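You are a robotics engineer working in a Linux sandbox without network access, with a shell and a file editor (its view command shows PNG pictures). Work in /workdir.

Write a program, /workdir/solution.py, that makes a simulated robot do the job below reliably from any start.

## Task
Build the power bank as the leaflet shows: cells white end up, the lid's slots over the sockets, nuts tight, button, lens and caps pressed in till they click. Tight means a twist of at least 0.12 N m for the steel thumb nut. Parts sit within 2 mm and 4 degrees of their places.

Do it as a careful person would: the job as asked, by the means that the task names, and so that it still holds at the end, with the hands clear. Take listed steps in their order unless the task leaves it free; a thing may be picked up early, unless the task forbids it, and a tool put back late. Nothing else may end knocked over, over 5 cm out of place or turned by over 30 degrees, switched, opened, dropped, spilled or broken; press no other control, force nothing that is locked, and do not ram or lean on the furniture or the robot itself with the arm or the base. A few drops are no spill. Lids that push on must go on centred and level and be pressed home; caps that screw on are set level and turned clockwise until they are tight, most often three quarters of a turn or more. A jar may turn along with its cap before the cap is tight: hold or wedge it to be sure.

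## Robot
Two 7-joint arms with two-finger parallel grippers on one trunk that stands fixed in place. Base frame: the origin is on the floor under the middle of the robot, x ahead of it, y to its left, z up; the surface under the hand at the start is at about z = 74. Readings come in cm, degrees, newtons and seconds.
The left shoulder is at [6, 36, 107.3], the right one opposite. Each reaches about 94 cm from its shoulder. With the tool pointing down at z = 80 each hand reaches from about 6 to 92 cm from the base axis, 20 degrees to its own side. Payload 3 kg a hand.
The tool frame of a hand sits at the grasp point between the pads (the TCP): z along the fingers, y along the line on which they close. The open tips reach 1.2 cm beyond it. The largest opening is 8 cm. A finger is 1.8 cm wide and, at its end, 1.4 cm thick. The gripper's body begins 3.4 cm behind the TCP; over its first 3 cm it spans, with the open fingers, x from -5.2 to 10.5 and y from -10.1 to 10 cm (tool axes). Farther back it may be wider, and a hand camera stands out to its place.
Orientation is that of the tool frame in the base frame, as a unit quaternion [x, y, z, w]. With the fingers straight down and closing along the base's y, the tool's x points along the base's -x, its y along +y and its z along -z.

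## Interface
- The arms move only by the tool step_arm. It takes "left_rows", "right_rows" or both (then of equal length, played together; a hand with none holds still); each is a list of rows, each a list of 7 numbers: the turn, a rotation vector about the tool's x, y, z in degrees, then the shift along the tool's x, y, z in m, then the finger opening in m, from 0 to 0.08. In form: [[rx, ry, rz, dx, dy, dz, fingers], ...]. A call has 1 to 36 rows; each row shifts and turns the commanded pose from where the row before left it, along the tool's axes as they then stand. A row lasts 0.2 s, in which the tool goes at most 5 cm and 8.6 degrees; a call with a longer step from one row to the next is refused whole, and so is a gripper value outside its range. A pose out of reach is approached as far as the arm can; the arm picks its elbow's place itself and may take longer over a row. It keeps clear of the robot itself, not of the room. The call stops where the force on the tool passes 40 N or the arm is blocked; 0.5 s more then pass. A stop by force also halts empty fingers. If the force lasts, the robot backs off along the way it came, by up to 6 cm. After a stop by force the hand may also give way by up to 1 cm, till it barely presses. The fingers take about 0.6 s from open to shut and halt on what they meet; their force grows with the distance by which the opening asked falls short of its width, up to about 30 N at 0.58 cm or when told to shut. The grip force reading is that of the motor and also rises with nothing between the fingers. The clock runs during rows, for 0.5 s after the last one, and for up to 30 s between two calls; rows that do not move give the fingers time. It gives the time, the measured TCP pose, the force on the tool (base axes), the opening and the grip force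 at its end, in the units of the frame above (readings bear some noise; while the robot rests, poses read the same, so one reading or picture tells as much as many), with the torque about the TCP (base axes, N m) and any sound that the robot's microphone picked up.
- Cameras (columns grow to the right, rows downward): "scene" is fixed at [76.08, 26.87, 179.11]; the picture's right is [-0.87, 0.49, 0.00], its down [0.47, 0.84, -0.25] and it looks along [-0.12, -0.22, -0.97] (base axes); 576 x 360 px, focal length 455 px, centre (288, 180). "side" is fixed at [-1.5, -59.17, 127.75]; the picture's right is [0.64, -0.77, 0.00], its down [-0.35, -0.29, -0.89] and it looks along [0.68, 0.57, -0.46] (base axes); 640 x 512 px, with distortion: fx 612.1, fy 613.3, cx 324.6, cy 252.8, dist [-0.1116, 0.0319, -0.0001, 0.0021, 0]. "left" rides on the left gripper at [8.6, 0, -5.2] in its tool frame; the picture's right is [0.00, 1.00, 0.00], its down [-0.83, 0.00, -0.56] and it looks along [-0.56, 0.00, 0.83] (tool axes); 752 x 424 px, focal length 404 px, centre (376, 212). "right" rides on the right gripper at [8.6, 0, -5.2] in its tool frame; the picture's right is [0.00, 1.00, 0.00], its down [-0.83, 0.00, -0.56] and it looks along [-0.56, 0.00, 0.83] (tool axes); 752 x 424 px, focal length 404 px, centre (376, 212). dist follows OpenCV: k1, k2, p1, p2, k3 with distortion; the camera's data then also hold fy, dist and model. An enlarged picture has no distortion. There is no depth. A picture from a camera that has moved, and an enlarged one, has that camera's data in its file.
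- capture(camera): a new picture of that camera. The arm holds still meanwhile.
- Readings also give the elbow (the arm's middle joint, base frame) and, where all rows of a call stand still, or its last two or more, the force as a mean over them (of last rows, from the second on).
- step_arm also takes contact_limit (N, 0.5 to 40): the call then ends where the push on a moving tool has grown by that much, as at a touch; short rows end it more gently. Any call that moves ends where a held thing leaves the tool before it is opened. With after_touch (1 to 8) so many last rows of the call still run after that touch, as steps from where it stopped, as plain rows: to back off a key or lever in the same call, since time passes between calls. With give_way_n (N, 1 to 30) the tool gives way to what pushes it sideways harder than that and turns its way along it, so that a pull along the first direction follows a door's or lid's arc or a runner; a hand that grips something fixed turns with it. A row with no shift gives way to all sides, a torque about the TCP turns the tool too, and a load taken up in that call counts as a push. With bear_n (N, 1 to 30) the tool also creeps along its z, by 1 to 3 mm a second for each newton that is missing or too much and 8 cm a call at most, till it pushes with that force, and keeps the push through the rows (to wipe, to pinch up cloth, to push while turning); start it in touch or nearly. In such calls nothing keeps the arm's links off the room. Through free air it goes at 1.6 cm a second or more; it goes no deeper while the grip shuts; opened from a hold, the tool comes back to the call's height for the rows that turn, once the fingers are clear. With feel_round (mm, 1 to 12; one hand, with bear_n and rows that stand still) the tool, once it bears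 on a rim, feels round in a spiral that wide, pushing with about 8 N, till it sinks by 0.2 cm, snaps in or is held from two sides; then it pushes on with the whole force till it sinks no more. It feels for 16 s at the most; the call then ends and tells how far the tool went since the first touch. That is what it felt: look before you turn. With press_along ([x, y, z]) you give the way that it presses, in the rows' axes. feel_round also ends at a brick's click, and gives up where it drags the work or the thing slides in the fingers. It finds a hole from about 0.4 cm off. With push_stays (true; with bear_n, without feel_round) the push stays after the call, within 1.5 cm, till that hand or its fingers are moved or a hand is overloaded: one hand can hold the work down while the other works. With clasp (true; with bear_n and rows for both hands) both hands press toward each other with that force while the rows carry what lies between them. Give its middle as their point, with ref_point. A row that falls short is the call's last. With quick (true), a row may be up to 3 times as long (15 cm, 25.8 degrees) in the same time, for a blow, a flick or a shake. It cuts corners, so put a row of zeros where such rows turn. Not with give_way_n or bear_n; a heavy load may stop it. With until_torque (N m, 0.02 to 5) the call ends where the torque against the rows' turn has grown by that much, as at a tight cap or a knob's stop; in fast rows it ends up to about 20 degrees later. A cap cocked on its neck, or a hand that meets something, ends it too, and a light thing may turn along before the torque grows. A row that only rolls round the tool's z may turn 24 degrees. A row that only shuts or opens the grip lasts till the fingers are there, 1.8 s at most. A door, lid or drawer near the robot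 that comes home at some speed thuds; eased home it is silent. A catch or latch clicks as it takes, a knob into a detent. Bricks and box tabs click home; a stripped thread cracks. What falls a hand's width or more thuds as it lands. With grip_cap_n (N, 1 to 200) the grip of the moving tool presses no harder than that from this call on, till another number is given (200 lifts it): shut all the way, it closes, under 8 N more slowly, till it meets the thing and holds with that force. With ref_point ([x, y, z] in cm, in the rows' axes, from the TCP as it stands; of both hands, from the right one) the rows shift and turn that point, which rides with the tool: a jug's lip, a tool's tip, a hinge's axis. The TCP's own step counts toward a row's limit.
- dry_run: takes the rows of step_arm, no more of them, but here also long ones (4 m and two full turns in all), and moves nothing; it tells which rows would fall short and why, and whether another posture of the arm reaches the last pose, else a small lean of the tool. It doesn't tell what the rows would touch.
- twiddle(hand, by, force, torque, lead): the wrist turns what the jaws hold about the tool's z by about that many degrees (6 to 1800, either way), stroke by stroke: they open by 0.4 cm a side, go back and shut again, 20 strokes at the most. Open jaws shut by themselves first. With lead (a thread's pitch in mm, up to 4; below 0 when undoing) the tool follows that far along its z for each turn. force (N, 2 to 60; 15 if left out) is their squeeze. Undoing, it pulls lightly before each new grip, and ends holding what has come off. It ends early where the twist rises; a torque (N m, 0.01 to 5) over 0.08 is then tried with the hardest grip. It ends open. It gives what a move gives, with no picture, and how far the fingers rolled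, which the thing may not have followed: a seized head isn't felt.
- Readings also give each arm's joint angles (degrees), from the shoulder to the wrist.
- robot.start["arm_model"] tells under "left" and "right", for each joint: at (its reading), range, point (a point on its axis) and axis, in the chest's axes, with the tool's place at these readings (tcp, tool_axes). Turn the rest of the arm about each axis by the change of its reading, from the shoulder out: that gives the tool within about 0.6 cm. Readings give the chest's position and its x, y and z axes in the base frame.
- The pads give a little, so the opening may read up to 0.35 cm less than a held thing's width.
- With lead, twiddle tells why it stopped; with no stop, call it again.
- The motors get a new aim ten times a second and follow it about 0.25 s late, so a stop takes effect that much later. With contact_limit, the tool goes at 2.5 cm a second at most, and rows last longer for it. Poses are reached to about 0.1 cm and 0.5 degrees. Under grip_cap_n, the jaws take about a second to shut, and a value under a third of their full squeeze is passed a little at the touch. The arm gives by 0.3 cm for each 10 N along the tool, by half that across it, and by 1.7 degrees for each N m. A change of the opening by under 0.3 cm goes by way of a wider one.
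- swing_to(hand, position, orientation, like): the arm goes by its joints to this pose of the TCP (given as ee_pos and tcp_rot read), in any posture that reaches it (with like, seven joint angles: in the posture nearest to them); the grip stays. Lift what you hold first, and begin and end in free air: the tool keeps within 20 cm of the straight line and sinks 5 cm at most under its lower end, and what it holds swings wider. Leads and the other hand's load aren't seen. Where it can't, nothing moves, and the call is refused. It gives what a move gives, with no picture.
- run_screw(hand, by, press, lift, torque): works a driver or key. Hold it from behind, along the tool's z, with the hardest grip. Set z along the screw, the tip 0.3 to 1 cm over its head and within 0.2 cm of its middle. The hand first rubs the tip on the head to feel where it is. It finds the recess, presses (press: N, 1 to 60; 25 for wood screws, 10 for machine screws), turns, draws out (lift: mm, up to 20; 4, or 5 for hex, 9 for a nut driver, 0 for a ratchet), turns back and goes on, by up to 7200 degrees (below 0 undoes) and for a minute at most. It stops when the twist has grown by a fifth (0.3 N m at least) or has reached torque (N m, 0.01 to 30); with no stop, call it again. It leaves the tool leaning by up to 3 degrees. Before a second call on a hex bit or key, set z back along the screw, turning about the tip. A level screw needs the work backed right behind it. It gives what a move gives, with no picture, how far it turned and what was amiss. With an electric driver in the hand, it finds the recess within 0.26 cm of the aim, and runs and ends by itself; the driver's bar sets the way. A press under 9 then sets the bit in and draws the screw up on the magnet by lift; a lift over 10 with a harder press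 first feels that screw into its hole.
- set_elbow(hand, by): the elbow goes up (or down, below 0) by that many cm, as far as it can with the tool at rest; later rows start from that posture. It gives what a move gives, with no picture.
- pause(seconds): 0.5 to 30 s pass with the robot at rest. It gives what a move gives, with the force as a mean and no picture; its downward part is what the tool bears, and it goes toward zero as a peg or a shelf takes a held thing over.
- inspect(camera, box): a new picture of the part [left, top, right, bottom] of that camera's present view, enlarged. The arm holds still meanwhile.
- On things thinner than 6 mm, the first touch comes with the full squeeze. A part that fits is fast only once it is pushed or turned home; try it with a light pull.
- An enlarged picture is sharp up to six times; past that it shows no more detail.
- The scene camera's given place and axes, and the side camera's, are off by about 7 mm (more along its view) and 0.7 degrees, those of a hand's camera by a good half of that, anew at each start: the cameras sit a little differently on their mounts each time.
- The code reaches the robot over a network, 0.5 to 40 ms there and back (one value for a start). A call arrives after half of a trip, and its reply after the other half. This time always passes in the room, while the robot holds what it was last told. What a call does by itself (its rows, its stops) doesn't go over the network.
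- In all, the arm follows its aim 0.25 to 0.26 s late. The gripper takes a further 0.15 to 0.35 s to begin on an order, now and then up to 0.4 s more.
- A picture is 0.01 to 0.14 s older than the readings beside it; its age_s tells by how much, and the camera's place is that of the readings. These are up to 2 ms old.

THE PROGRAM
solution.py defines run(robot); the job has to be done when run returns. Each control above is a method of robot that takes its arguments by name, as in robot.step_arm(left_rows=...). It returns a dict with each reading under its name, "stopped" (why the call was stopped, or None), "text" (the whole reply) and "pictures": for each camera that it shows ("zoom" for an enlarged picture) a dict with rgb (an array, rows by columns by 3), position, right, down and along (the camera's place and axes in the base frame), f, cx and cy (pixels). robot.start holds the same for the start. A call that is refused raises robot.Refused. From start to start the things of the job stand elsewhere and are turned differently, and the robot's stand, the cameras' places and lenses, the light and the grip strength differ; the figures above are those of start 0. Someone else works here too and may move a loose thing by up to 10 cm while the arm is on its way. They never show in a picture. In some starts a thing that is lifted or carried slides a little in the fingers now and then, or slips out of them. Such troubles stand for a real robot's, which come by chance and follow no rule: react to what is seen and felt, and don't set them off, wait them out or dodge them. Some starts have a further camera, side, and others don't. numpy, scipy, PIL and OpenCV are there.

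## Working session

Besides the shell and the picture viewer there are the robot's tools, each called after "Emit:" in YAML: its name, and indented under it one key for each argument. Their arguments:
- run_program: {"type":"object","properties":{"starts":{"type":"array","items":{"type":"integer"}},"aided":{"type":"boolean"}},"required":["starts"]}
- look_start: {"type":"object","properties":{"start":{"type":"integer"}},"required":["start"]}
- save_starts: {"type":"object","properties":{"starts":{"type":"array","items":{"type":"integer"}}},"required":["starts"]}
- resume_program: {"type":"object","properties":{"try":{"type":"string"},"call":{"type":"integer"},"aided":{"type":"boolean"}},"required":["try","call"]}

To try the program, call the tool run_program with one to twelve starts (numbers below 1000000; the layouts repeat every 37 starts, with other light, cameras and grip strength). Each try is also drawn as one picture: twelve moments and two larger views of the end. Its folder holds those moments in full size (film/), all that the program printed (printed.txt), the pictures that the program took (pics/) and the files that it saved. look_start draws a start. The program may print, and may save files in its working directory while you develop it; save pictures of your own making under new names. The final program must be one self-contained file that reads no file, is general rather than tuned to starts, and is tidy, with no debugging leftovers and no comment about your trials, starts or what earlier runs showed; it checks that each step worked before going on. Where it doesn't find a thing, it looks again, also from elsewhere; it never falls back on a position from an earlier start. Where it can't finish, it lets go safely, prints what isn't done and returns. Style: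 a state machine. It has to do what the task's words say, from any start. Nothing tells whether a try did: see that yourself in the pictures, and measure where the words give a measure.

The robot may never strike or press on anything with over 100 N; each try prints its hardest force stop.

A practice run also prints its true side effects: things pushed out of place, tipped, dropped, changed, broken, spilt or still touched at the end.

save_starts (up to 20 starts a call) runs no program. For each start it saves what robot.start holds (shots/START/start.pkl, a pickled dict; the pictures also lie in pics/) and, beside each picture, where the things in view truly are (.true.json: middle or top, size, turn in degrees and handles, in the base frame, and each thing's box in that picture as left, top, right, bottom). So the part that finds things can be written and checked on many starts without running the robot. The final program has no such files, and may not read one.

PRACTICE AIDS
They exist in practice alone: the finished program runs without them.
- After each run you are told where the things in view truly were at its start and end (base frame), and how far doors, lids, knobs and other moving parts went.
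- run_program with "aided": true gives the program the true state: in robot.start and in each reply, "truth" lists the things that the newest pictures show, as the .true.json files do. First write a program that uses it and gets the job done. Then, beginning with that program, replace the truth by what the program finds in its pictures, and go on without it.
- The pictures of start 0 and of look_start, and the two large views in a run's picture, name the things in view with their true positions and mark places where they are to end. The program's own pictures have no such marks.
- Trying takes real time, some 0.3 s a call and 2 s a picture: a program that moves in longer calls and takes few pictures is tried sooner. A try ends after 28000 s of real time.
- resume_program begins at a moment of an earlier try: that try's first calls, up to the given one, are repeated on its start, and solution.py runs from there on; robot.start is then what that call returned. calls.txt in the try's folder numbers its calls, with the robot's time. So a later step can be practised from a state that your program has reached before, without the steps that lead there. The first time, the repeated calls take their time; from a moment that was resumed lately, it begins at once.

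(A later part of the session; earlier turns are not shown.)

```bash
cd /workdir; cat src/g_finding.py src/h_room.py
```

```text
# ----------------------------------------------------------------------------------------------
# Finding things in pictures
# ----------------------------------------------------------------------------------------------

BASE, TRAY, RACK, LEAFLET = base_shape(), tray_shape(), rack_shape(), leaflet_shape()
LEAST_MERIT = 0.2
STANDING = [1, 1, 0.02, 0.05, 0.05, 5]       # the spread of a pose that is free only on its level


def showing(views, shape, pose, screens=(), most=6):
    """The views that show most of a shape."""
    points = apply(pose, shape.points[::3])
    shares = [view.shows(points, screens=screens).mean() for view in views]
    return [views[k] for k in np.argsort(shares)[::-1][:most] if shares[k] > max(0.05, 0.3 * max(shares))]


def find_furniture(wide_views, views, shape, yaws, screens=(), last_seen=None):
    """The pose of a large thing that stands on the table, or None."""
    def fitted(guess):
        near = showing(views, shape, guess)
        pose = fit_pose(near, shape, guess, STANDING, 0.6, screens) if near else guess
        return (support(near, shape, pose, screens, 0.1) if near else 0.0), pose

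    found = [(0.35, None)] + ([] if last_seen is None else [fitted(last_seen)])
    if found[-1][0] < 0.55:
        found += map(fitted, sweep(wide_views, shape, [flat(68, -5, TABLE, yaw) for yaw in yaws], (35, 52), 0.5, 5))
    return max(found, key=lambda pair: pair[0])[1]


def top_of(things, points):
    """The height of the highest of the things over each point, or the table's."""
    tops = np.full(len(points), TABLE)
    for shape, pose in things:
        for normals, offsets in shape.solids:
            normals = normals @ pose[:3, :3].T
            room = offsets + normals @ pose[:3, 3] - points[:, :2] @ normals[:, :2].T
            heights = room / np.where(np.abs(normals[:, 2]) < 1e-6, 1e-6, normals[:, 2])
            up = normals[:, 2] > -1e-6
            top = heights[:, up].min(1)
            tops = np.where(top >= heights[:, ~up].max(1), np.maximum(tops, top), tops)
    return tops


def colour_match(views, part, screens=()):
    """How far the pictures have the part's colour at its place, and not all round it."""
    kind, points = part.kind, part.skin[::1 + len(part.kind.shape.skin) // 150]
    inside, around = [np.zeros(1)], [np.zeros(1)]
    for view in views:
        if (shown := view.shows(points, screens=screens)).any():
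            middle, pixels = view.project(part.middle), view.project(points)
            inside.append(kind.likeness(view.colours(middle + 0.8 * (pixels[shown] - middle))[0]))
            rim = cv2.convexHull(np.float32(pixels))[:, 0] - middle
            rim *= 1 + 0.7 * view.scale(part.middle) / np.linalg.norm(rim, axis=1, keepdims=True)
            around.append(kind.likeness(view.colours(middle + rim)[0]))
    spill = np.concatenate(around).mean() * (kind.likeness(TABLE_LAB) < 0.1)
    inside = np.sort(np.concatenate(inside))
    return max(float(inside[len(inside) // 2:].mean() - 1.5 * spill), 0.0)


def fit_part(views, kind, guess, reach_cm, screens, lean=0.0):
    """Fits a part that is free on its level, and may lean by about so many degrees."""
    pose = fit_pose(views, kind.shape, guess, [0.5, 0.5, 0.02 + 0.04 * lean, 0.1 + lean, 0.1 + lean, 10], reach_cm,
                    screens, about=shift(*apply(guess, kind.middle)))
    hits = edge_hits(views, kind.shape, pose, screens, 0.04)
    unscreened = sum(len(view.visible_edges(kind.shape, pose)[0]) for view in views)
    return Part(kind, pose, hits.sum() / max(len(hits), 0.65 * unscreened, 20), float((hits - 0.45).sum()))


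def right_way_round(views, part, screens):
    """The part, turned over or round if its details show that it lies otherwise than its outline suggests."""
    def evidence(pose):
        pose = fit_pose(views, part.kind.shape, pose, [0.05, 0.05, 0.05, 0.5, 0.5, 0.5], 0.1, screens)
        return (edge_hits(views, part.kind.shape, pose, screens, 0.05) - 0.45).sum(), pose

    best = (evidence(part.pose)[0] + 4, part.pose)
    part.pose = max([best, *(evidence(part.pose @ mistake) for mistake in part.kind.mistakes)], key=lambda pair: pair[0])[1]
    return part


def fit_resting(views, kind, point, radius, levels, screens, step, lean=0):
    """The way in which a part of this kind rests on one of the levels near a point, as far as the views bear it out."""
    turn_step = float(np.clip(math.degrees(4 * step / kind.size), 7.5, 20))
    guesses = (sweep(views, kind.shape, [kind.resting(rest, *point[:2], level, yaw) for level in levels
                                         for yaw in kind.yaws(rest, turn_step)], radius, step, 2) for rest in kind.rests)
    return max((fit_part(views, kind, guess, (1.3 + 0.15 * lean) * step, screens, lean) for guess in itertools.chain(*guesses)),
               key=lambda part: part.evidence)


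def fit_anyhow(views, kind, point, radius, screens):
    """The same for a part that may be at any height and turned any way."""
    step, centre = 0.11 if kind.small else 0.27, shift(*kind.middle)
    paints = [cv2.morphologyEx(np.float32(kind.likeness(view.colours())), cv2.MORPH_CLOSE,
                               np.ones((1 + 2 * round(step * view.scale(point)),) * 2)) for view in views]
    poses = [shift(*point) @ attitude @ inverse(centre) for attitude in kind.attitudes]
    jolts = [centre @ twist(sign * six) @ inverse(centre) for six in np.diag([1.5 * step] * 3 + [14] * 3) for sign in (1, -1)]
    best, guesses = Part(kind, poses[0], evidence=-math.inf), rummage(views, paints, kind.shape, poses, radius, step, 20)
    for _ in range(5):
        fit = max((fit_part(views, kind, guess, 1.5 * step, screens, 10) for guess in guesses), key=lambda part: part.evidence)
        if fit.evidence < best.evidence + 2:
            break
        best, guesses = fit, [fit.pose @ change for change in kind.mistakes + jolts]
    return best


def seeds(view, taken, kind, ground):
    """Points where a picture has something unexplained of this kind's colour, as (worth, point)."""
    scale = view.f / (view.eye[2] - TABLE)
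    likeness = kind.likeness(view.colours()) * ~taken[::2, ::2]
    if kind.small:
        edges = cv2.magnitude(*cv2.split(view.edge_field(1))[:2]) * ~taken
        for shape, pose in ground:
            for pixel in np.round(view.project(apply(pose, shape.points))).astype(int).tolist():
                cv2.circle(edges, pixel, round(0.62 * shape.spacing * scale), 0, -1)
        likeness = likeness * cv2.GaussianBlur(cv2.pyrDown(edges), (0, 0), 0.12 * scale)
    likeness = cv2.GaussianBlur(np.float32(likeness), (0, 0), min(0.3 * kind.size, 0.6) * scale / 2)
    rows, columns = np.nonzero((likeness == cv2.dilate(likeness, np.ones((7, 7)))) & (likeness > 0.02))
    for pixel, worth in zip(2.0 * np.c_[columns, rows], likeness[rows, columns]):
        point = view.on_level(pixel, TABLE + kind.middle[2])
        if within_reach(point):
            yield worth, view.on_level(pixel, top_of(ground, point[None])[0] + kind.middle[2])


def within_reach(point):
    return math.hypot(point[0] - 6, abs(point[1]) - 36) < 92 and abs(point[1]) < 68 and point[0] > 34


def crowded(part, others):
    """Whether a part's middle lies in or right beside one of the others."""
    return any(other.kind.shape.holds_any(apply(inverse(other.pose), part.middle[None]), 0.5) for other in others)


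def lookalikes(kind):
    return (NUT, LENS) if kind in (NUT, LENS) else (kind,)


class Bench:
    """What stands and lies on the table."""

    def __init__(self, base):
        self.base = base
        self.furniture = {}         # the pose of each large thing's shape
        self.built = []
        self.loose = []
        self.doubtful = []          # likenesses of parts that were passed over for better ones
        self.strangers = []         # what the hands have met since the last survey, as (shape, pose)

    def ground(self):
        """What parts may lie on."""
        return [(shape, pose) for shape, pose in self.furniture.items() if shape is not LEAFLET]

    def fixed(self):
        return [(BASE, self.base), *self.furniture.items(), *(part.body for part in self.built)]

    def things(self, but=None):
        return self.fixed() + self.strangers + [part.body for part in self.loose if part is not but]

    def missing(self, kind):
        return kind.count - sum(part.kind is kind for part in self.built + self.loose)

    def levels(self, point, radius):
        """The heights of what a part near this point may be lying on."""
        around = point + radius * np.array([[0, 0, 0], *(turn(EZ, angle)[:3, 0] for angle in range(0, 360, 30))])
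        return np.unique(top_of([thing for thing in self.fixed() if thing[0] is not LEAFLET], around).round(2))[:2]

    def homes(self):
        """The places that tray and rack hold ready, as (kind, pose)."""
        tray, rack = self.furniture.get(TRAY), self.furniture.get(RACK)
        homes = [] if rack is None else [(CELL, rack @ shift(x, y, 0.4)) for x, y in RACK_HOLES]
        if tray is not None:
            homes += [(CHARGER, tray @ shift(-7.5, 8.5, 0.4) @ turn(EX, lean)) for lean in (-3.3, 3.3)]
            homes += [(SOCKET_BOARD, tray @ shift(-7.5, 0, 2.16)), (LID, tray @ shift(6.5, 7, 2.16))]
        return homes

    def adopt(self, candidates):
        """Takes the best candidates that are still wanted and not in the place of another part."""
        for part in sorted(candidates, key=lambda part: (not part.sure, -part.score)):
            if part.score > LEAST_MERIT and self.missing(part.kind) > 0 and not crowded(part, self.loose + self.built):
                part.sure |= not part.kind.small and part.kind is not BAR and part.pose[2, 2] > 0.995 and part.score > 0.45
                self.loose.append(part)
            elif part.score > LEAST_MERIT:
                part.sure = False
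                self.doubtful.append(part)

    def suspect(self):
        """The thing to have a close look at next, if there is one."""
        known = self.built + [part for part in self.loose if part.sure]
        unsure = [part for part in self.loose if not part.sure]
        spare = [part for part in self.doubtful if any(map(self.missing, lookalikes(part.kind))) and not crowded(part, known)]
        return max(unsure or spare, key=lambda part: part.score, default=None)

    def replace(self, suspect, part):
        """Takes note of what a close look has shown in a suspect's place: a part, or None."""
        def others(parts):
            return [other for other in parts if other.kind not in lookalikes(suspect.kind)
                    or distance(other.middle, suspect.middle) > 0.8]

        parts, self.loose, self.doubtful = others(self.loose), [], others(self.doubtful)
        self.adopt(parts + ([part] if part else []))

    def rated(self, views, part):
        part.score *= math.sqrt(colour_match(views, part, self.things()))
        return part

    def confirmed(self, views, part):
        """The part as these views show it near the pose it is thought to have."""
        near = showing(views, part.kind.shape, part.pose, self.fixed(), 4)
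        if not near:
            return Part(part.kind, part.pose)
        seen = fit_part(near, part.kind, part.pose, 0.25, self.fixed())
        seen = seen if part.kind is CHARGER else self.rated(near, seen)
        if part.sure and distance(seen.middle, part.middle) < 0.15:
            seen.pose, seen.sure = part.pose, True
        return seen

    def take_stock(self, wide_views, views):
        """Finds all that is on the table in the pictures of a survey."""
        furniture, known = self.furniture, [part for part in self.loose if part.sure]
        self.furniture, self.loose, self.doubtful, self.strangers = {}, [], [], []
        for shape, yaws in ((LEAFLET, np.arange(-125, -54, 2.5)), (TRAY, np.arange(-135, -44, 2.5)),
                            (RACK, np.arange(-180, 0, 6))):
            if (pose := find_furniture(wide_views, views, shape, yaws, self.fixed(), furniture.get(shape))) is not None:
                self.furniture[shape] = pose
        for view in wide_views + views:
            view.balance(self.fixed())
        for expected in (known, [Part(kind, pose) for kind, pose in self.homes()]):
            seen = [self.confirmed(views, part) for part in expected if self.missing(part.kind)]
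            self.adopt(part for part in seen if part.score > 1.75 * LEAST_MERIT)
        for group in ([SLEEVE, SOCKET_BOARD, CHARGER, LID], [CELL, BAR], [NUT, BUTTON, LENS, CAP]):
            self.adopt(self.candidates(views, wide_views if SLEEVE in group else views, list(filter(self.missing, group))))

    def candidates(self, views, seed_views, kinds):
        """Fits parts of these kinds wherever the seed views have their colour."""
        solid = [thing for thing in self.things() if thing[0] not in (TRAY, RACK)]
        peaks = {kind: [] for kind in kinds}
        for view in seed_views if kinds else []:
            taken = view.cover(solid, 0.15) | ~view.open
            for kind in kinds:
                peaks[kind] += seeds(view, taken, kind, self.ground())
        for kind in kinds:
            tried = []
            for _, point in sorted(peaks[kind], key=lambda peak: -peak[0]):
                if len(tried) < self.missing(kind) + 5 and all(distance(point[:2], other) > min(0.6 * kind.size, 3) for other in tried):
                    tried.append(point[:2])
                    upright = kind.resting(UPRIGHT, *point[:2], point[2] - kind.middle[2])
                    levels = self.levels(point, 0.45 * kind.size + 0.2)
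                    if near := showing(views, kind.shape, upright, self.fixed(), 4):
                        yield self.rated(near, fit_near(near, kind, point, 0.45 * kind.size + 0.2, levels, self.things(),
                                                        0.1 if kind.small else 0.25, len(levels) > 1 and kind is BAR))
# ----------------------------------------------------------------------------------------------
# Room for the hands. Nothing on the table overhangs, so a map of heights tells where a hand fits,
# and a hand that fits can come and go straight from above.
# ----------------------------------------------------------------------------------------------

CLEAR_HEIGHT, LOW_HEIGHT = TABLE + 12.5, TABLE + 8.5    # above all that stands on the table, and above every loose part


class Relief:
    def __init__(self, things, centre, radius, pitch):
        self.pitch, self.count = pitch, round(2 * radius / pitch)
        self.corner = np.asarray(centre[:2], float) - radius
        heights = np.zeros((self.count, self.count), np.float32)
        for shape, pose in things:
            if distance(apply(pose, shape.ball[0])[:2], centre[:2]) < 1.5 * radius + shape.ball[1]:
                for solid, corners in zip(shape.solids, shape.corners):
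                    self.add(heights, solid, apply(pose, corners), pose)
        self.widened = {0: heights}

    def add(self, heights, solid, corners, pose):
        outline = cv2.convexHull(np.round((corners[:, :2] - self.corner) / self.pitch * 16).astype(np.int32))
        low = np.clip(outline.min((0, 1)) // 16 - 1, 0, self.count)
        high = np.clip(outline.max((0, 1)) // 16 + 2, 0, self.count)
        if (high > low).all():
            mask = cv2.fillConvexPoly(np.zeros((high - low)[::-1], np.uint8), outline - np.int32(16 * low), 1, shift=4)
            rows, columns = np.nonzero(mask) + low[::-1, None]
            normals = solid[0] @ pose[:3, :3].T
            up = normals[:, 2] > 0.05
            places = np.c_[columns, rows] * self.pitch + self.corner
            tops = ((solid[1] + normals @ pose[:3, 3])[up] - places @ normals[up, :2].T) / normals[up, 2]
            heights[rows, columns] = np.maximum(heights[rows, columns], np.minimum(tops.min(1), corners[:, 2].max()) - TABLE)

    def intrusion(self, points, margin):
        """How far the points would have to rise to be clear of all that is within the margin of them."""
        cells = round(margin / self.pitch)
        if cells not in self.widened:
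            self.widened[cells] = cv2.dilate(self.widened[0],
                                             cv2.getStructuringElement(cv2.MORPH_ELLIPSE, (2 * cells + 1,) * 2))
        index = np.clip((points[..., :2] - self.corner) / self.pitch + 0.5, 0, self.count - 1).astype(int)
        return (self.widened[cells][index[..., 1], index[..., 0]] + TABLE - points[..., 2]).max(-1)

    def shortfall(self, points, floor):
        """How far the points would have to rise to be well clear of it all, and above the floor."""
        return max(2 + self.intrusion(points, 2), floor - points[:, 2].min())


def table_relief(things):
    return Relief(things, (60, 0), 85, 0.25)


def gripper_shape():
    """The gripper's body, its camera and the wrist, in the tool's frame."""
    shape = Shape().block(0, 0, -10.3, -3.4, 6.6, 20.4).block(-4.2, 0, -9, -4.0, 2.0, 9)
    return shape.block(6.9, 0, -9.5, -3.4, 7.2, 5).barrel(0, 0, -25, -10.3, 5.5)


GRIPPER = gripper_shape()
GRIPPER_POINTS = GRIPPER.skin[np.unique(np.round(GRIPPER.skin / 0.9), axis=0, return_index=True)[1]]
WRIST_BALL = 7.0 * np.array([unit(p) for p in itertools.product((-1, 0, 1), (-1, 0, 1), (-1, -0.4, 0)) if any(p)])


@cache
def finger_points(width, opening):
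    """Points on the room that the fingers, which widen from their tips, sweep between two openings (tool's frame)."""
    square = [(a, b) for a in np.linspace(-1, 1, 7) for b in np.linspace(0, 1, 8)]
    rim = [(a, b) for a, b in square if abs(a) == 1 or b in (0, 1)]
    points = np.array([(a * (FINGER_HALF_WIDTH + 0.045 * up),
                        width / 2 + b * ((opening - width) / 2 + min(FINGER_THICKNESS + 0.31 * up, 2.65)), FINGER_TIP - up)
                       for up in np.arange(0, 4.7, 0.33) for a, b in (rim if up else square)])
    return np.vstack([points, points * [1, -1, 1]])


@cache
def finger_room(width, opening):
    left, right = np.split(finger_points(width, opening), 2)
    return Shape().hull(left).hull(right)


def grippers_clash(link, a, b):
    """Whether two grippers would touch. `link` is b's pose in a's frame; a and b are their (width, opening)."""
    for pose, own, other in ((link, a, b), (inverse(link), b, a)):
        fingers = np.vstack([apply(pose @ shift(0, 0, -back), finger_points(*other)) for back in (0, 1.5)])
        body = apply(pose, GRIPPER_POINTS)
        if (finger_room(*own).holds_any(fingers, 0.05) or GRIPPER.holds_any(np.vstack([fingers, body]), 0.8)
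                or finger_room(*own).holds_any(body, 0.8)):
            return True
    return False


def body_points(hand, pose):
    """Points on a hand's gripper and wrist at this pose."""
    return np.vstack([apply(pose, GRIPPER_POINTS), hand.wrist(pose) + WRIST_BALL])
```

```bash
cd /workdir; cat src/i_plan.py
```

```text
# ----------------------------------------------------------------------------------------------
# The leaflet's steps, and the search for the cheapest run of moves that gets a part to its place
# ----------------------------------------------------------------------------------------------

@dataclass(eq=False)
class Step:
    kind: Kind
    place: tuple        # in the base's frame
    entry: float        # how far over its place the part begins to fit closely
    drop: float         # from how far over its place it may be let go
    stand: float        # how far over its place it may be when it meets something, and still be rightly entered


LID_SEAT = 8.87
STEPS = [
    *(Step(CELL, (k * CELL_PITCH, y, 1.1), 1.5, 1.3, 0.5) for y in (ROW_Y, -ROW_Y) for k in (-1.5, 1.5, -0.5, 0.5)),
    Step(CHARGER, (0, 0, 1.1), 2.05, 1.45, 0.5),
    *(Step(BAR, (0, y, 7.03), 0.8, 0.85, 0.3) for y in (ROW_Y, -ROW_Y)),
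    Step(SOCKET_BOARD, (0, 0, 7.89), 2.4, 1.3, 0.5),
    Step(SLEEVE, (0, 0, 1.1), 7.0, 0.1, 0.18),
    Step(LID, (0, 0, LID_SEAT), 1.45, 0.75, 0.3),
    *(Step(NUT, (x, 0, LID_SEAT + 0.72), 0.75, 0.3, 0.64) for x in (-STUD_X, STUD_X)),
    Step(BUTTON, (-1.3, 1.7, 9.13), 0.5, 0.15, 0.24),
    Step(LENS, (1.3, 1.7, 9.03), 0.6, 0.15, 0.3),
    *(Step(CAP, (x, -1.7, 9.1), 0.52, 0.15, 0.24) for x in (-1.3, 1.3)),
]
FITS = [(0.7, 0.35, 0.0), (0.45, 0.15, 0.7), (0.22, 0.08, 2.0)]     # a finger's gap, its margin, and their cost
SHUT = [(0.0, 0.12, 0.0)]
BODY_MARGINS = [(0.75, 0.0), (0.5, 2.0)]                            # the gripper's margin, and its cost
MAX_TILT, MAX_SLOPE, MAX_LEAN = 52, 20, 10
HAND_OVER_COST, PUT_DOWN_COST, SNATCH_COST, DRAG_COST = 4.0, 3.0, 14.0, 32.0
MEETING_POINT = np.array([52.0, -2.0, TABLE + 14])


@dataclass(eq=False)
class Held:
    hand: Hand
    kind: Kind
    hold: Hold

    @property
    def part(self):
        return Part(self.kind, self.hand.pose @ inverse(self.hold.grip))


@dataclass(eq=False)
class Move:
    name: str
    cost: float
    hand: Hand
    tool: np.ndarray        # the hand's pose at the moment that matters
    opening: float
    part: Part              # and the part's
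    result: object          # a Held, a loose Part, or None where the plan ends
    rise: float = 0.0       # how far over that pose the fingers have to stay
    slide: np.ndarray = None


def hover_over(tool):
    """The pose over this one at which the fingers are above every loose thing."""
    return raised(tool, max(4.0, TABLE + 10.2 - tool[2, 3]))


def leaned_out(hand, tool):
    """The pose turned a little about the fingertips so that the arm reaches it more easily."""
    tips = apply(tool, (0, 0, FINGER_TIP))
    angle = min(2.7 * (hand.stretch(tool) - MAX_STRETCH + 1.2), MAX_LEAN)
    return shift(*tips) @ leaning(tipped(hand.heading(tips), angle)) @ shift(*-tips) @ tool


class Site:
    """The surroundings of a point on the table."""

    def __init__(self, things, centre, radius=12):
        self.things = things
        self.fine, self.coarse = Relief(things, centre, radius, 0.05), Relief(things, centre, radius + 28, 0.25)

    def stance(self, hand, tool, width, drop=0.0, fits=FITS):
        """The best (cost, opening, rise) with which a hand fits at a pose, or at most `drop` over it. None if it can't."""
        fingers = []
        for gap, margin, cost in fits:
            opening = min(width + 2 * gap, MAX_OPENING)
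            rise = max(self.fine.intrusion(apply(tool, finger_points(width, opening)), margin) + 0.1, 0.0)
            fingers += [(cost, opening, rise)] * int(rise <= drop)
            if not rise:
                break
        body = body_points(hand, tool) if fingers else None
        for margin, extra in BODY_MARGINS if fingers else []:
            if (least := self.coarse.intrusion(body, margin) + 0.15) <= drop:
                return min((cost + extra + 2.5 * max(rise, least), opening, max(rise, least)) for cost, opening, rise in fingers)
        return None


def cheapest(moves):
    return min(filter(None, moves), key=lambda move: move.cost, default=None)


class Planner:
    """Plans for parts of one kind: to a step's place or, with no step, out of the way to a bare patch of the table."""

    def __init__(self, rig, things, kind, step=None, place=None):
        self.rig, self.things, self.kind, self.step, self.place = rig, things, kind, step, place
        self.site, self.seat = cache(self.site), cache(self.seat)

    def site(self, part, radius=12):
        """The surroundings of a loose part, or with None those of the step's place."""
        if part is None:
            return Site(self.things, self.place[:3, 3])
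        return Site([thing for thing in self.things if thing[1] is not part.pose], part.middle, radius)

    def strain(self, hand, tool):
        """How awkward a pose near the table is for a hand, or None if it won't do."""
        tilt, slope = angle_between(tool[:3, 2], -EZ), abs(90 - angle_between(tool[:3, 1], EZ))
        if tilt > MAX_TILT or slope > MAX_SLOPE or not hand.reaches(tool):
            return None
        return tilt / 30 + slope / 10 + 0.25 * max(0.0, hand.stretch(tool) - 66) + abs(hand.roll(tool)) / 200

    def at(self, name, site, hand, hold, part, pose, result, drop=0.0):
        """The move in which a hand has this hold on a part at a pose, or None."""
        tool = pose @ hold.grip
        if tool[2, 2] > -0.5:
            return None
        if name == "pick" and hand.stretch(tool) > MAX_STRETCH - 1.2:
            tool = leaned_out(hand, tool)
        if (strain := self.strain(hand, tool)) is None or not (stance := site.stance(hand, tool, hold.width, drop)):
            return None
        cost, opening, rise = stance
        if name == "pick" and rise:
            tool, rise = raised(tool, rise), 0.0
            result = Held(hand, self.kind, replace(hold, grip=inverse(pose) @ tool))
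        return Move(name, strain + cost, hand, tool, opening, part or Part(self.kind, pose), result, rise)

    def pick(self, part, hand, hold):
        site, held, best = self.site(part), Held(hand, self.kind, hold), None
        drop = 0.3 if abs(part.pose[2, 2]) < 0.9 else 0.0
        moves = filter(None, (self.at("pick", site, hand, hold, part, part.pose @ t, held, drop) for t in self.kind.turns))
        for move in sorted(moves, key=lambda move: move.cost):
            if best is None or move.cost + hold.cost < best.cost:
                move.cost += hold.cost + 3 * part.hidden((hover_over(move.tool) @ hand.mount)[:3, 3], site.things)
                best = cheapest([best, move])
        return best

    def easy_to_pick(self, part, limit):
        return any((move := self.pick(part, hand, hold)) and move.cost < limit
                   for hold in sorted(self.kind.holds, key=lambda hold: hold.cost) if hold.cost < limit
                   for hand in self.rig.hands)

    def seat(self, hand, hold, target=None):
        if not self.step or not hold.seats:
            return None
        poses = [self.place @ t for t in self.kind.turns] if target is None else [target.pose]
        drop = self.step.drop + (0 if hold in self.kind.holds else 0.25)     # a hold as it turned out gets some leeway
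        return cheapest(self.at("carry", self.site(None), hand, hold, None, pose, None, drop) for pose in poses)

    @cached_property
    def relief(self):
        return table_relief(self.things)

    @cached_property
    def free_site(self):
        """The middle of the widest bare patch of table that both hands reach, and its surroundings."""
        relief, spots = self.relief, np.array(list(itertools.product(range(40, 66), range(-26, 22))), float)
        column, row = np.round((spots - relief.corner) / relief.pitch).astype(int).T
        low, tall = (cv2.distanceTransform(np.uint8(relief.widened[0] < height), cv2.DIST_L2, 5)[row, column] * relief.pitch
                     for height in (0.1, 3.5))
        room = 2 * np.minimum(low, 4.5 + self.kind.size / 2) + np.minimum(tall, 14)
        spot = spots[np.argmax(room - 0.1 * np.linalg.norm(spots - (52, -4), axis=1))]
        return spot, Site(self.things, spot)

    def put_down(self, held, rest):
        spot, site = self.free_site
        steady, rough = any(rest is park for park in self.kind.parks), held.hold.rough
        parts = [Part(self.kind, self.kind.resting(rest, *spot, TABLE, yaw), 1.0, sure=steady, leeway=0.25 * self.kind.size * rough)
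                 for yaw in range(0, 360, 15)]
        move = cheapest(self.at("put_down", site, held.hand, held.hold, part, part.pose, part if self.step and not rough else None,
                                0.6 if rough else 0.15) for part in parts if site.fine.intrusion(part.skin, 1.0) < 0.05)
        if move:
            move.cost += PUT_DOWN_COST + 2 * (not steady)
        return move

    def hand_over(self, held, hold):
        giver, taker = held.hand, self.rig.other(held.hand)
        own, other = ((round(h.width, 2), min(h.width + 1.2, MAX_OPENING)) for h in (held.hold, hold))
        grips = [grip for t in self.kind.turns if (grip := t @ hold.grip)[:3, 2] @ held.hold.grip[:3, 2] < 0.05]
        grips.sort(key=lambda grip: 2 * grip[:3, 2] @ held.hold.grip[:3, 2] - grip[:3, 0] @ held.hold.grip[:3, 0])
        for grip in grips[:5:2] if len(grips) > 4 else grips:
            if not grippers_clash(inverse(held.hold.grip) @ grip, own, other):
                apart = angle_between(grip[:3, 2], held.hold.grip[:3, 2])
                across = giver.side * (grip[:3, 2] - held.hold.grip[:3, 2])
                level = frame(MEETING_POINT, EY, -EX) @ inverse(frame(self.kind.middle, across, held.hold.grip[:3, 0]))
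                moves = []
                for angle in range(0, 360, 15):
                    pose = shift(*MEETING_POINT) @ turn(EY, angle) @ shift(*-MEETING_POINT) @ level
                    tools = [(giver, pose @ held.hold.grip), (taker, pose @ grip)]
                    if all(tool[2, 2] < 0.15 and abs(tool[0, 2]) < 0.6 and abs(hand.roll(tool)) < 130 for hand, tool in tools):
                        rise = max(0.0, *(self.relief.shortfall(body_points(hand, tool @ shift(0, 0, -back)), LOW_HEIGHT)
                                          for hand, tool in tools for back in (0, 11)))
                        if all(hand.reaches(raised(tool, rise)) for hand, tool in tools):
                            cost = sum(abs(tool_yaw(tool)) / 150 + abs(tool[0, 2]) for _, tool in tools) + (180 - apart) / 60
                            moves.append(Move("hand_over", HAND_OVER_COST + hold.cost + cost + rise / 20, taker, raised(pose @ grip, rise),
                                              other[1], Part(self.kind, raised(pose, rise)), Held(taker, self.kind, hold)))
                if moves:
                    return cheapest(moves)
        return None

    def snatch(self, part, site=None, step=15, tilts=TILTS):
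        """The best way to get hold of a flat part anyhow, square to it or not, so as to take it to the bare patch."""
        site, skin, moves = site or self.site(part), part.skin, []
        for yaw, share in itertools.product(range(0, 180, step), (0, 0.2, -0.2) if self.kind.small else (0, 0.18, -0.18, 0.33, -0.33)):
            level = flat(*part.middle[:2], 0, yaw_of(part.pose) + yaw) @ shift(share * self.kind.size)
            points = apply(inverse(level), skin)
            points = points[np.abs(points[:, 0]) < FINGER_HALF_WIDTH + 0.1]
            if not len(points) or points[:, 0].min() > -0.3 or points[:, 0].max() < 0.3:
                continue
            (_, left, low), (_, right, high) = points.min(0), points.max(0)
            width, between = round(right - left, 1), inverse(part.pose) @ level @ shift(0, (left + right) / 2, low)
            extra = SNATCH_COST + 3 * abs(share) + 0.5 * max(width - self.kind.breadth, 0)
            for plain in from_above(0.12, width, tilts) if width < min(2.5 * self.kind.breadth, MAX_OPENING - 1) else []:
                hold = Hold(between @ plain.grip, width, plain.cost + extra, lay=placed(part.pose, 0))
                for hand in self.rig.hands:
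                    if move := self.at("pick", site, hand, hold, part, part.pose, Held(hand, self.kind, hold), max(0.45 * (high - low) - 0.12, 0)):
                        move.cost += hold.cost
                        moves.append(move)
        return cheapest(moves)

    def presses(self, site, part):
        """The poses in which a hand can rest its shut fingertips on a part, as (cost, hand, pose, lever), best first."""
        found = []
        leans = [-EZ, *(tipped(heading, tilt) for tilt in (12, 24, 36) for heading in range(0, 360, 45))]
        for direction, yaw in itertools.product(leans, range(0, 360, 45)):
            tool = pointing((0, 0, 0), direction, yaw + (yaw_of(part.pose) if direction[2] == -1 else 0))
            tips = apply(tool, finger_points(0.0, 0.0))
            lowest = tips[tips[:, 2] < tips[:, 2].min() + 0.02].mean(0)
            for along in (0, 1.5, -1.5, 3, -3) if self.kind is BAR else (0,):
                lever = along * part.pose[:3, 0]
                point = np.r_[(part.middle + lever)[:2], top_of([part.body], (part.middle + lever)[None])[0]]
                pose = placed(tool, point - lowest)
                found += [(strain + 0.3 * abs(along), hand, pose, lever) for hand in self.rig.hands
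                          if (strain := self.strain(hand, pose)) is not None and site.stance(hand, pose, 0.0, fits=SHUT)]
        return sorted(found, key=lambda press: press[0])

    def drag(self, part):
        """Slides a flat part under the fingertips toward where it can be gripped, one or two straight legs away."""
        site, skin = self.site(part, 26), part.skin
        presses = self.presses(site, part)
        stuck = max(site.fine.intrusion(skin, 0), 0) + 0.1
        rest = max(self.kind.rests, key=lambda rest: rest[2, :3] @ part.pose[2, :3])
        heading = yaw_of(part.pose @ inverse(rest))

        def legs(start, step, lengths):
            for way in (turn(EZ, heading + angle)[:3, 0] for angle in range(0, 360, step)):
                free = itertools.takewhile(lambda t: site.fine.intrusion(skin + start + t * way, 0) < stuck, np.arange(0.5, 20, 0.5))
                yield from (t * way for t in free if t in lengths)

        @cache
        def ending(x, y):
            end = Part(self.kind, self.kind.resting(rest, part.middle[0] + x, part.middle[1] + y, TABLE, heading))
            move = site.fine.intrusion(end.skin, 0.7) < 0.05 and self.snatch(end, site, 45, (0, 28, -28))
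            return move.cost - SNATCH_COST if move else math.inf

        @cache
        def sliding(*slide):
            for cost, hand, tool, _ in sorted(presses[:60], key=lambda press: press[0] - 0.2 * press[3] @ unit(slide)):
                if all(hand.reaches(pose) and site.stance(hand, pose, 0.0, fits=SHUT)
                       for pose in (shift(*(t * np.array(slide))) @ tool for t in (1, 0.6, 0.3))):
                    return Move("drag", DRAG_COST + cost, hand, tool, 0.0, part, None, slide=np.array(slide))
            return None

        firsts = [np.zeros(3), *legs(np.zeros(3), 45, (3, 6, 9))] if presses else []
        ways = [(0.15 * (np.linalg.norm(first) + np.linalg.norm(second)) + first.any(), first if first.any() else second, first + second)
                for first in firsts for second in legs(first, 15, (3, 4.5, 6, 9, 12, 15, 18))]
        least, best = math.inf, None
        for effort, slide, whole in sorted(ways, key=lambda way: way[0]):
            if effort < least and (cost := effort + ending(*np.round(whole[:2] / 1.5) * 1.5)) < least and (move := sliding(*slide)):
                least, best = cost, move
        return best

    def outlook(self, node):
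        """A lower bound of what it still costs to get a part in."""
        if node is None:
            return 0.0
        move = isinstance(node, Held) and self.seat(node.hand, node.hold)
        return min(move.cost if move else math.inf, self.least + PUT_DOWN_COST * isinstance(node, Held))

    @cached_property
    def least(self):
        move = cheapest(self.seat(hand, hold) for hand in self.rig.hands for hold in self.kind.holds)
        return move.cost if move else 0.0

    def options(self, node):
        """What may follow on a node, as (its least cost, what it leads to, the function that works it out)."""
        if isinstance(node, Part):
            for hand, hold in itertools.product(self.rig.hands, self.kind.holds):
                yield hold.cost + self.outlook(Held(hand, self.kind, hold)), (hand, hold), partial(self.pick, node, hand, hold)
            if np.ptp(node.skin[:, 2]) < 4 and any(pose is node.pose for _, pose in self.things):
                yield SNATCH_COST + PUT_DOWN_COST + self.least, node, partial(self.snatch, node)
                yield DRAG_COST, None, partial(self.drag, node)
        elif node.hold.rough:
            yield PUT_DOWN_COST + self.least, None, partial(self.put_down, node, node.hold.lay)
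        else:
            yield 0.0, None, partial(self.seat, node.hand, node.hold)
            for k, rest in enumerate(self.kind.rests):
                yield PUT_DOWN_COST + self.least, k if self.step else None, partial(self.put_down, node, rest)
            for hold in self.kind.holds:
                held = Held(self.rig.other(node.hand), self.kind, hold)
                yield HAND_OVER_COST + hold.cost + self.outlook(held), (held.hand, hold), partial(self.hand_over, node, hold)

    def route(self, starts):
        """The cheapest moves from one of these nodes (loose parts, or a held one) to the place, or None."""
        queue, reached, order = [], set(), itertools.count()

        def offer(node, spent, moves):
            for bound, key, work_out in self.options(node):
                heapq.heappush(queue, (spent + bound, next(order), spent, moves, key, work_out))

        for start in starts:
            offer(start, 0.0, [])
        while queue:
            _, _, spent, moves, key, work_out = heapq.heappop(queue)
            if key in reached:
                continue
            if work_out is None and key is None:
                return moves
            if work_out is None:
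                reached.add(key)
                offer(moves[-1].result, spent, moves)
            elif move := work_out():
                spent += move.cost
                heapq.heappush(queue, (spent + self.outlook(move.result), next(order), spent, [*moves, move], key, None))
        return None


def next_route(rig, bench, steps, datum, held):
    """The moves to make next: those that rescue a part which the growing bank would hem in, else those of the first step."""
    def planner(kind, without=None):
        things = bench.things(but=without)
        if kind is steps[0].kind:
            return Planner(rig, things, kind, steps[0], datum @ shift(*steps[0].place))
        return Planner(rig, things, kind)

    def route_for(parts):
        kind = parts[0].kind
        if route := planner(kind).route(parts):
            return route
        gaps = {other: min(distance(other.middle, part.middle) for part in parts)
                for other in bench.loose if other not in parts and other.kind.parks}
        for other in sorted(gaps, key=gaps.get)[:3]:
            if gaps[other] < 15 and planner(kind, other).route(parts) and (route := planner(other.kind).route([other])):
                return route
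        return None

    def doomed(part):
        before = list(itertools.takewhile(lambda step: step.kind is not part.kind, steps))
        if part.doomed is None:
            later = [other.body for other in bench.loose if KINDS.index(other.kind) >= KINDS.index(part.kind)]
            bank = [(step.kind.shape, datum @ shift(*step.place)) for step in before]
            part.doomed = (distance(part.middle[:2], datum[:2, 3]) < 22 and (part.kind.small or part.kind is BAR)
                           and not Planner(rig, bench.fixed() + bank + later, part.kind).easy_to_pick(part, 4.5))
        return part.doomed and any(not step.kind.small for step in before)

    if held:
        return planner(held.kind).route([held])
    rescues = (route_for([part]) for part in bench.loose if part.sure and doomed(part))
    return next(filter(None, rescues), None) or route_for([part for part in bench.loose if part.kind is steps[0].kind])
```

```bash
cd /workdir; cat src/j_looking.py
```

```text
# ----------------------------------------------------------------------------------------------
# Moving about over the table, and looking at it
# ----------------------------------------------------------------------------------------------

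SURVEY_STOPS = [(47, 19, -29), (65, 17, -29), (83, 17, -28)]     # x, and y for the left and the right camera
SURVEY_SHIFTS = [(0, 0), (-4, 7), (5, -9), (-4, -6), (3, 12)]
CALIBRATION_VIEWS = [(175, 80, 27, 5), (90, 56, 27, 0), (0, 56, 28, 11), (0, 35, 32, 0), (-45, 56, 27, 0)]
SWING_SAG = 5.0
SLIDES = [(0, 0, 0), *((0, dz, 0) for dz in (0.4, -0.4, 0.8, 1.2)), (0.4, 0, 0), (-0.4, 0, 0),
          *((0, dz, sign * pitch) for pitch in (8, 17, 28, 42) for dz in (0, 0.5) for sign in (1, -1))]


class Setback(Exception):
    """Something didn't go as planned."""


class Rethink(Setback):
    """No harm is done, but the plan doesn't hold: an arm can't reach a pose, or a part lies the other way round."""


class Workplace:
    def __init__(self, robot):
        self.rig = Rig(robot)
        self.bench = None
        self.held = None
        self.headroom = 0.0         # grows when a hand meets something on its way
        self.looks = Counter()      # how often each sort of look was taken, so that the next is from elsewhere

    def crossing_height(self, hand, goal):
        """The height at which a hand, and what it holds, can cross over to the goal."""
        relief = table_relief(self.bench.things() if self.bench else [])
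        own, floor = finger_points(0.0, MAX_OPENING)[::5], CLEAR_HEIGHT
        if self.held and self.held.hand is hand:
            own, floor = np.vstack([own, apply(inverse(self.held.hold.grip), self.held.kind.shape.skin)]), LOW_HEIGHT
        start, end = (placed(pose, (*pose[:2, 3], floor)) for pose in (hand.aim, goal))
        return self.headroom + floor + max(relief.shortfall(np.vstack([body_points(hand, pose), apply(pose, own)]), floor)
                                           for pose in [start, *hand.line(start, end, pace=3, degrees=15)])

    def travel(self, hand, goal, *beyond, opening=None):
        """Takes a hand up, across and down to the goal, if it reaches that and the poses beyond."""
        pace = 3 if self.held and self.held.hand is hand else 4.8
        height, stopped = self.crossing_height(hand, goal), None
        start, end = (at_least(pose, height + SWING_SAG) for pose in (hand.aim, goal))
        if (via := hand.past_tangle([start, *hand.line(start, end)])) is not None:
            stopped = (start[2, 3] > hand.aim[2, 3] and hand.move(start, pace=pace, rest=0)) or hand.swing(via)
        way = [at_least(hand.aim, height), at_least(goal, height), goal]
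        if not stopped and not hand.can_go(*way, *beyond):
            last = [goal, *beyond][-1]
            trouble = Rethink if hand.reaches(last) else Setback
            hand.barred.append(last)
            raise trouble(f"the {hand.name} hand doesn't get to {last[:3, 3].round()}")
        if stopped := stopped or hand.move(*way, rest=2, pace=pace, opening=opening):
            self.headroom = min(self.headroom + 3 * ("force" in stopped), 9)
            raise Setback(f"the {hand.name} hand was stopped on its way: {stopped}")

    def park(self, hand):
        home = pointing((42, 48 * hand.side, 108))
        if distance(hand.aim[:3, 3], home[:3, 3]) > 1:
            self.travel(hand, home)

    def photograph_table(self):
        """Pictures of the whole table from above, as (hand, wide view, its four quarters enlarged)."""
        dx, dy = SURVEY_SHIFTS[self.looks["survey"] % len(SURVEY_SHIFTS)]
        self.looks["survey"] += 1
        pictures = []
        for x, *ys in SURVEY_STOPS:
            ways = {}
            for hand, y in zip(self.rig.hands, ys):
                hand.opening = MAX_OPENING
                goal = hand.seeing((x + dx, y + dy, TABLE), 46, tipped(0, 34.3), 180)
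                ways[hand] = hand.way(at_least(hand.aim, 110), goal) + [goal] * 2
            self.rig.play(ways)
            for hand in self.rig.hands:
                size = hand.picture_size
                corners = [size * (a, b) for a in (0, 0.44) for b in (0, 0.44)]
                pictures.append((hand, hand.picture(), [hand.picture(np.r_[c, c + 0.56 * size]) for c in corners]))
        return pictures

    def calibrate_camera(self, hand, base):
        """Finds a camera's true mount from views of the base. Returns the base's pose, or None if they don't agree."""
        def viewpoint(azimuth, elevation, away, aside):
            yaw = -hand.side * azimuth
            direction = tipped(yaw if elevation < 56 else yaw + 180, abs(56 - elevation))
            return hand.seeing(apply(base, (0, 0, 3)) + aside * hand.side * EY, away, direction, yaw)

        self.park(self.rig.other(hand))
        views, swerve = [], 20 * (self.looks[hand] % 3)
        self.looks[hand] += 1
        for azimuth, *rest in CALIBRATION_VIEWS:
            for more in (0, 15, -15, 30, -30):
                if hand.reaches(pose := viewpoint(azimuth - swerve * np.sign(azimuth) + more, *rest)):
                    with suppress(Rethink):
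                        self.travel(hand, pose, opening=4)
                        views.append(hand.zoom(apply(base, BASE.skin), 1.0))
                        break
        if len(views) < 4:
            return None
        fingers = [(hand.picture(np.tile(hand.picture_size, 2) * (0.266, 0.533, 0.734, 1)), finger_edges(hand.width))]
        base, mount = rough_mount(views, BASE, base, hand.mount)
        base, mount = fit_mount(views, fingers, BASE, base, STANDING, mount, 0.2)
        if support(views, BASE, base) < 0.5:
            return None
        hand.mount = mount
        return base

    def viewpoints(self, part):
        """A free hand and two poses from which its camera sees a part well, from different sides."""
        things = self.bench.things(but=part)
        relief, options = table_relief(things), []
        offset = 11 * self.looks["close"] % 30
        self.looks["close"] += 1
        for hand, lean, yaw in itertools.product(self.rig.hands, (0, 15, 30), range(offset, 360, 30)):
            pose = at_least(hand.seeing(part.middle, 24 + 0.2 * lean, tipped(hand.heading(part.middle), lean), yaw), CLEAR_HEIGHT + 1.5)
            if hand.reaches(pose) and relief.intrusion(body_points(hand, pose), 2) < -2:
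                eye = (pose @ hand.mount)[:3, 3]
                cost = (part.hidden(eye, things) + 0.004 * abs(angle_between(eye - part.middle, EZ) - 36)
                        + 0.004 * abs(hand.stretch(pose) - 52) + 0.0005 * abs(hand.roll(pose))
                        + 0.001 * distance(pose[:3, 3], hand.aim[:3, 3]))
                options.append((cost, hand, pose, eye - part.middle))
        if not options:
            return None, []
        _, hand, first, sight = min(options, key=lambda option: option[0])
        second = min((option for option in options if option[1] is hand),
                     key=lambda option: option[0] + 0.02 * abs(angle_between(option[3], sight) - 47))[2]
        return hand, [first, second]

    def close_views(self, part):
        hand, poses = self.viewpoints(part)
        views = []
        for pose in poses:
            self.park(self.rig.other(hand))
            self.travel(hand, pose, opening=MAX_OPENING)
            views.append(hand.zoom(part.skin, 1.2 + part.leeway))
            views[-1].balance(self.bench.things())
        return views

    def still_held(self):
        """Whether the held part is in the fingers, as far as they can tell."""
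        return not self.rig.drops and self.held.hand.width > 0.5 * self.held.hold.width - 0.15

    def fits_in_hand(self, *helpers):
        """Fits the held part where it is thought to be, then as it may have slid. Yields (support, pose)."""
        hand, part = self.held.hand, self.held.part
        if not self.still_held():
            raise Setback(f"the {part.kind.name} has left the {hand.name} hand")
        views = [camera.zoom(part.skin, 0.9) for camera in (hand, *helpers)]
        screens, pads = [(finger_solids(hand.width), hand.pose)], hand.pose @ shift(0, 0, 0.6)
        guesses = [(pads @ shift(dx, 0, dz) @ turn(EY, pitch), [0.15, 0.04, 0.2, 2, 5, 2], 0.25) for dx, dz, pitch in SLIDES]
        for moved, spread, reach in [(pads, [0.03, 0.03, 0.03, 0.7, 0.7, 0.7], 0.06), *guesses]:
            pose = fit_pose(views, part.kind.shape, moved @ inverse(pads) @ part.pose, spread, reach, screens, about=moved)
            yield support(views, part.kind.shape, pose, screens, 0.04), pose

    def has_slid(self):
        """Whether the hand's own camera shows the held part elsewhere than it is thought to be."""
        fits = self.fits_in_hand()
        as_thought, _ = next(fits)
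        return as_thought < 0.4 or (as_thought < 0.78 and any(score > as_thought + 0.2 for score, _ in fits))

    def measure_hold(self, helper):
        """Measures with both hands' cameras how the held part sits in the fingers. Returns whether it could."""
        held, best = self.held, (0.45, None)
        for fit in itertools.islice(self.fits_in_hand(helper), 1, None):
            best = max(best, fit, key=lambda pair: pair[0])
            if best[0] > 0.85:
                break
        if best[1] is not None:
            grip = inverse(best[1]) @ held.hand.pose
            coaxial = np.linalg.norm(grip[:2, 3]) < 0.2 and angle_between(grip[:3, 2], -EZ) < 5
            held.hold = replace(held.hold, grip=grip, seats=held.hold.seats and (coaxial or held.kind is not NUT))
        return best[1] is not None
```

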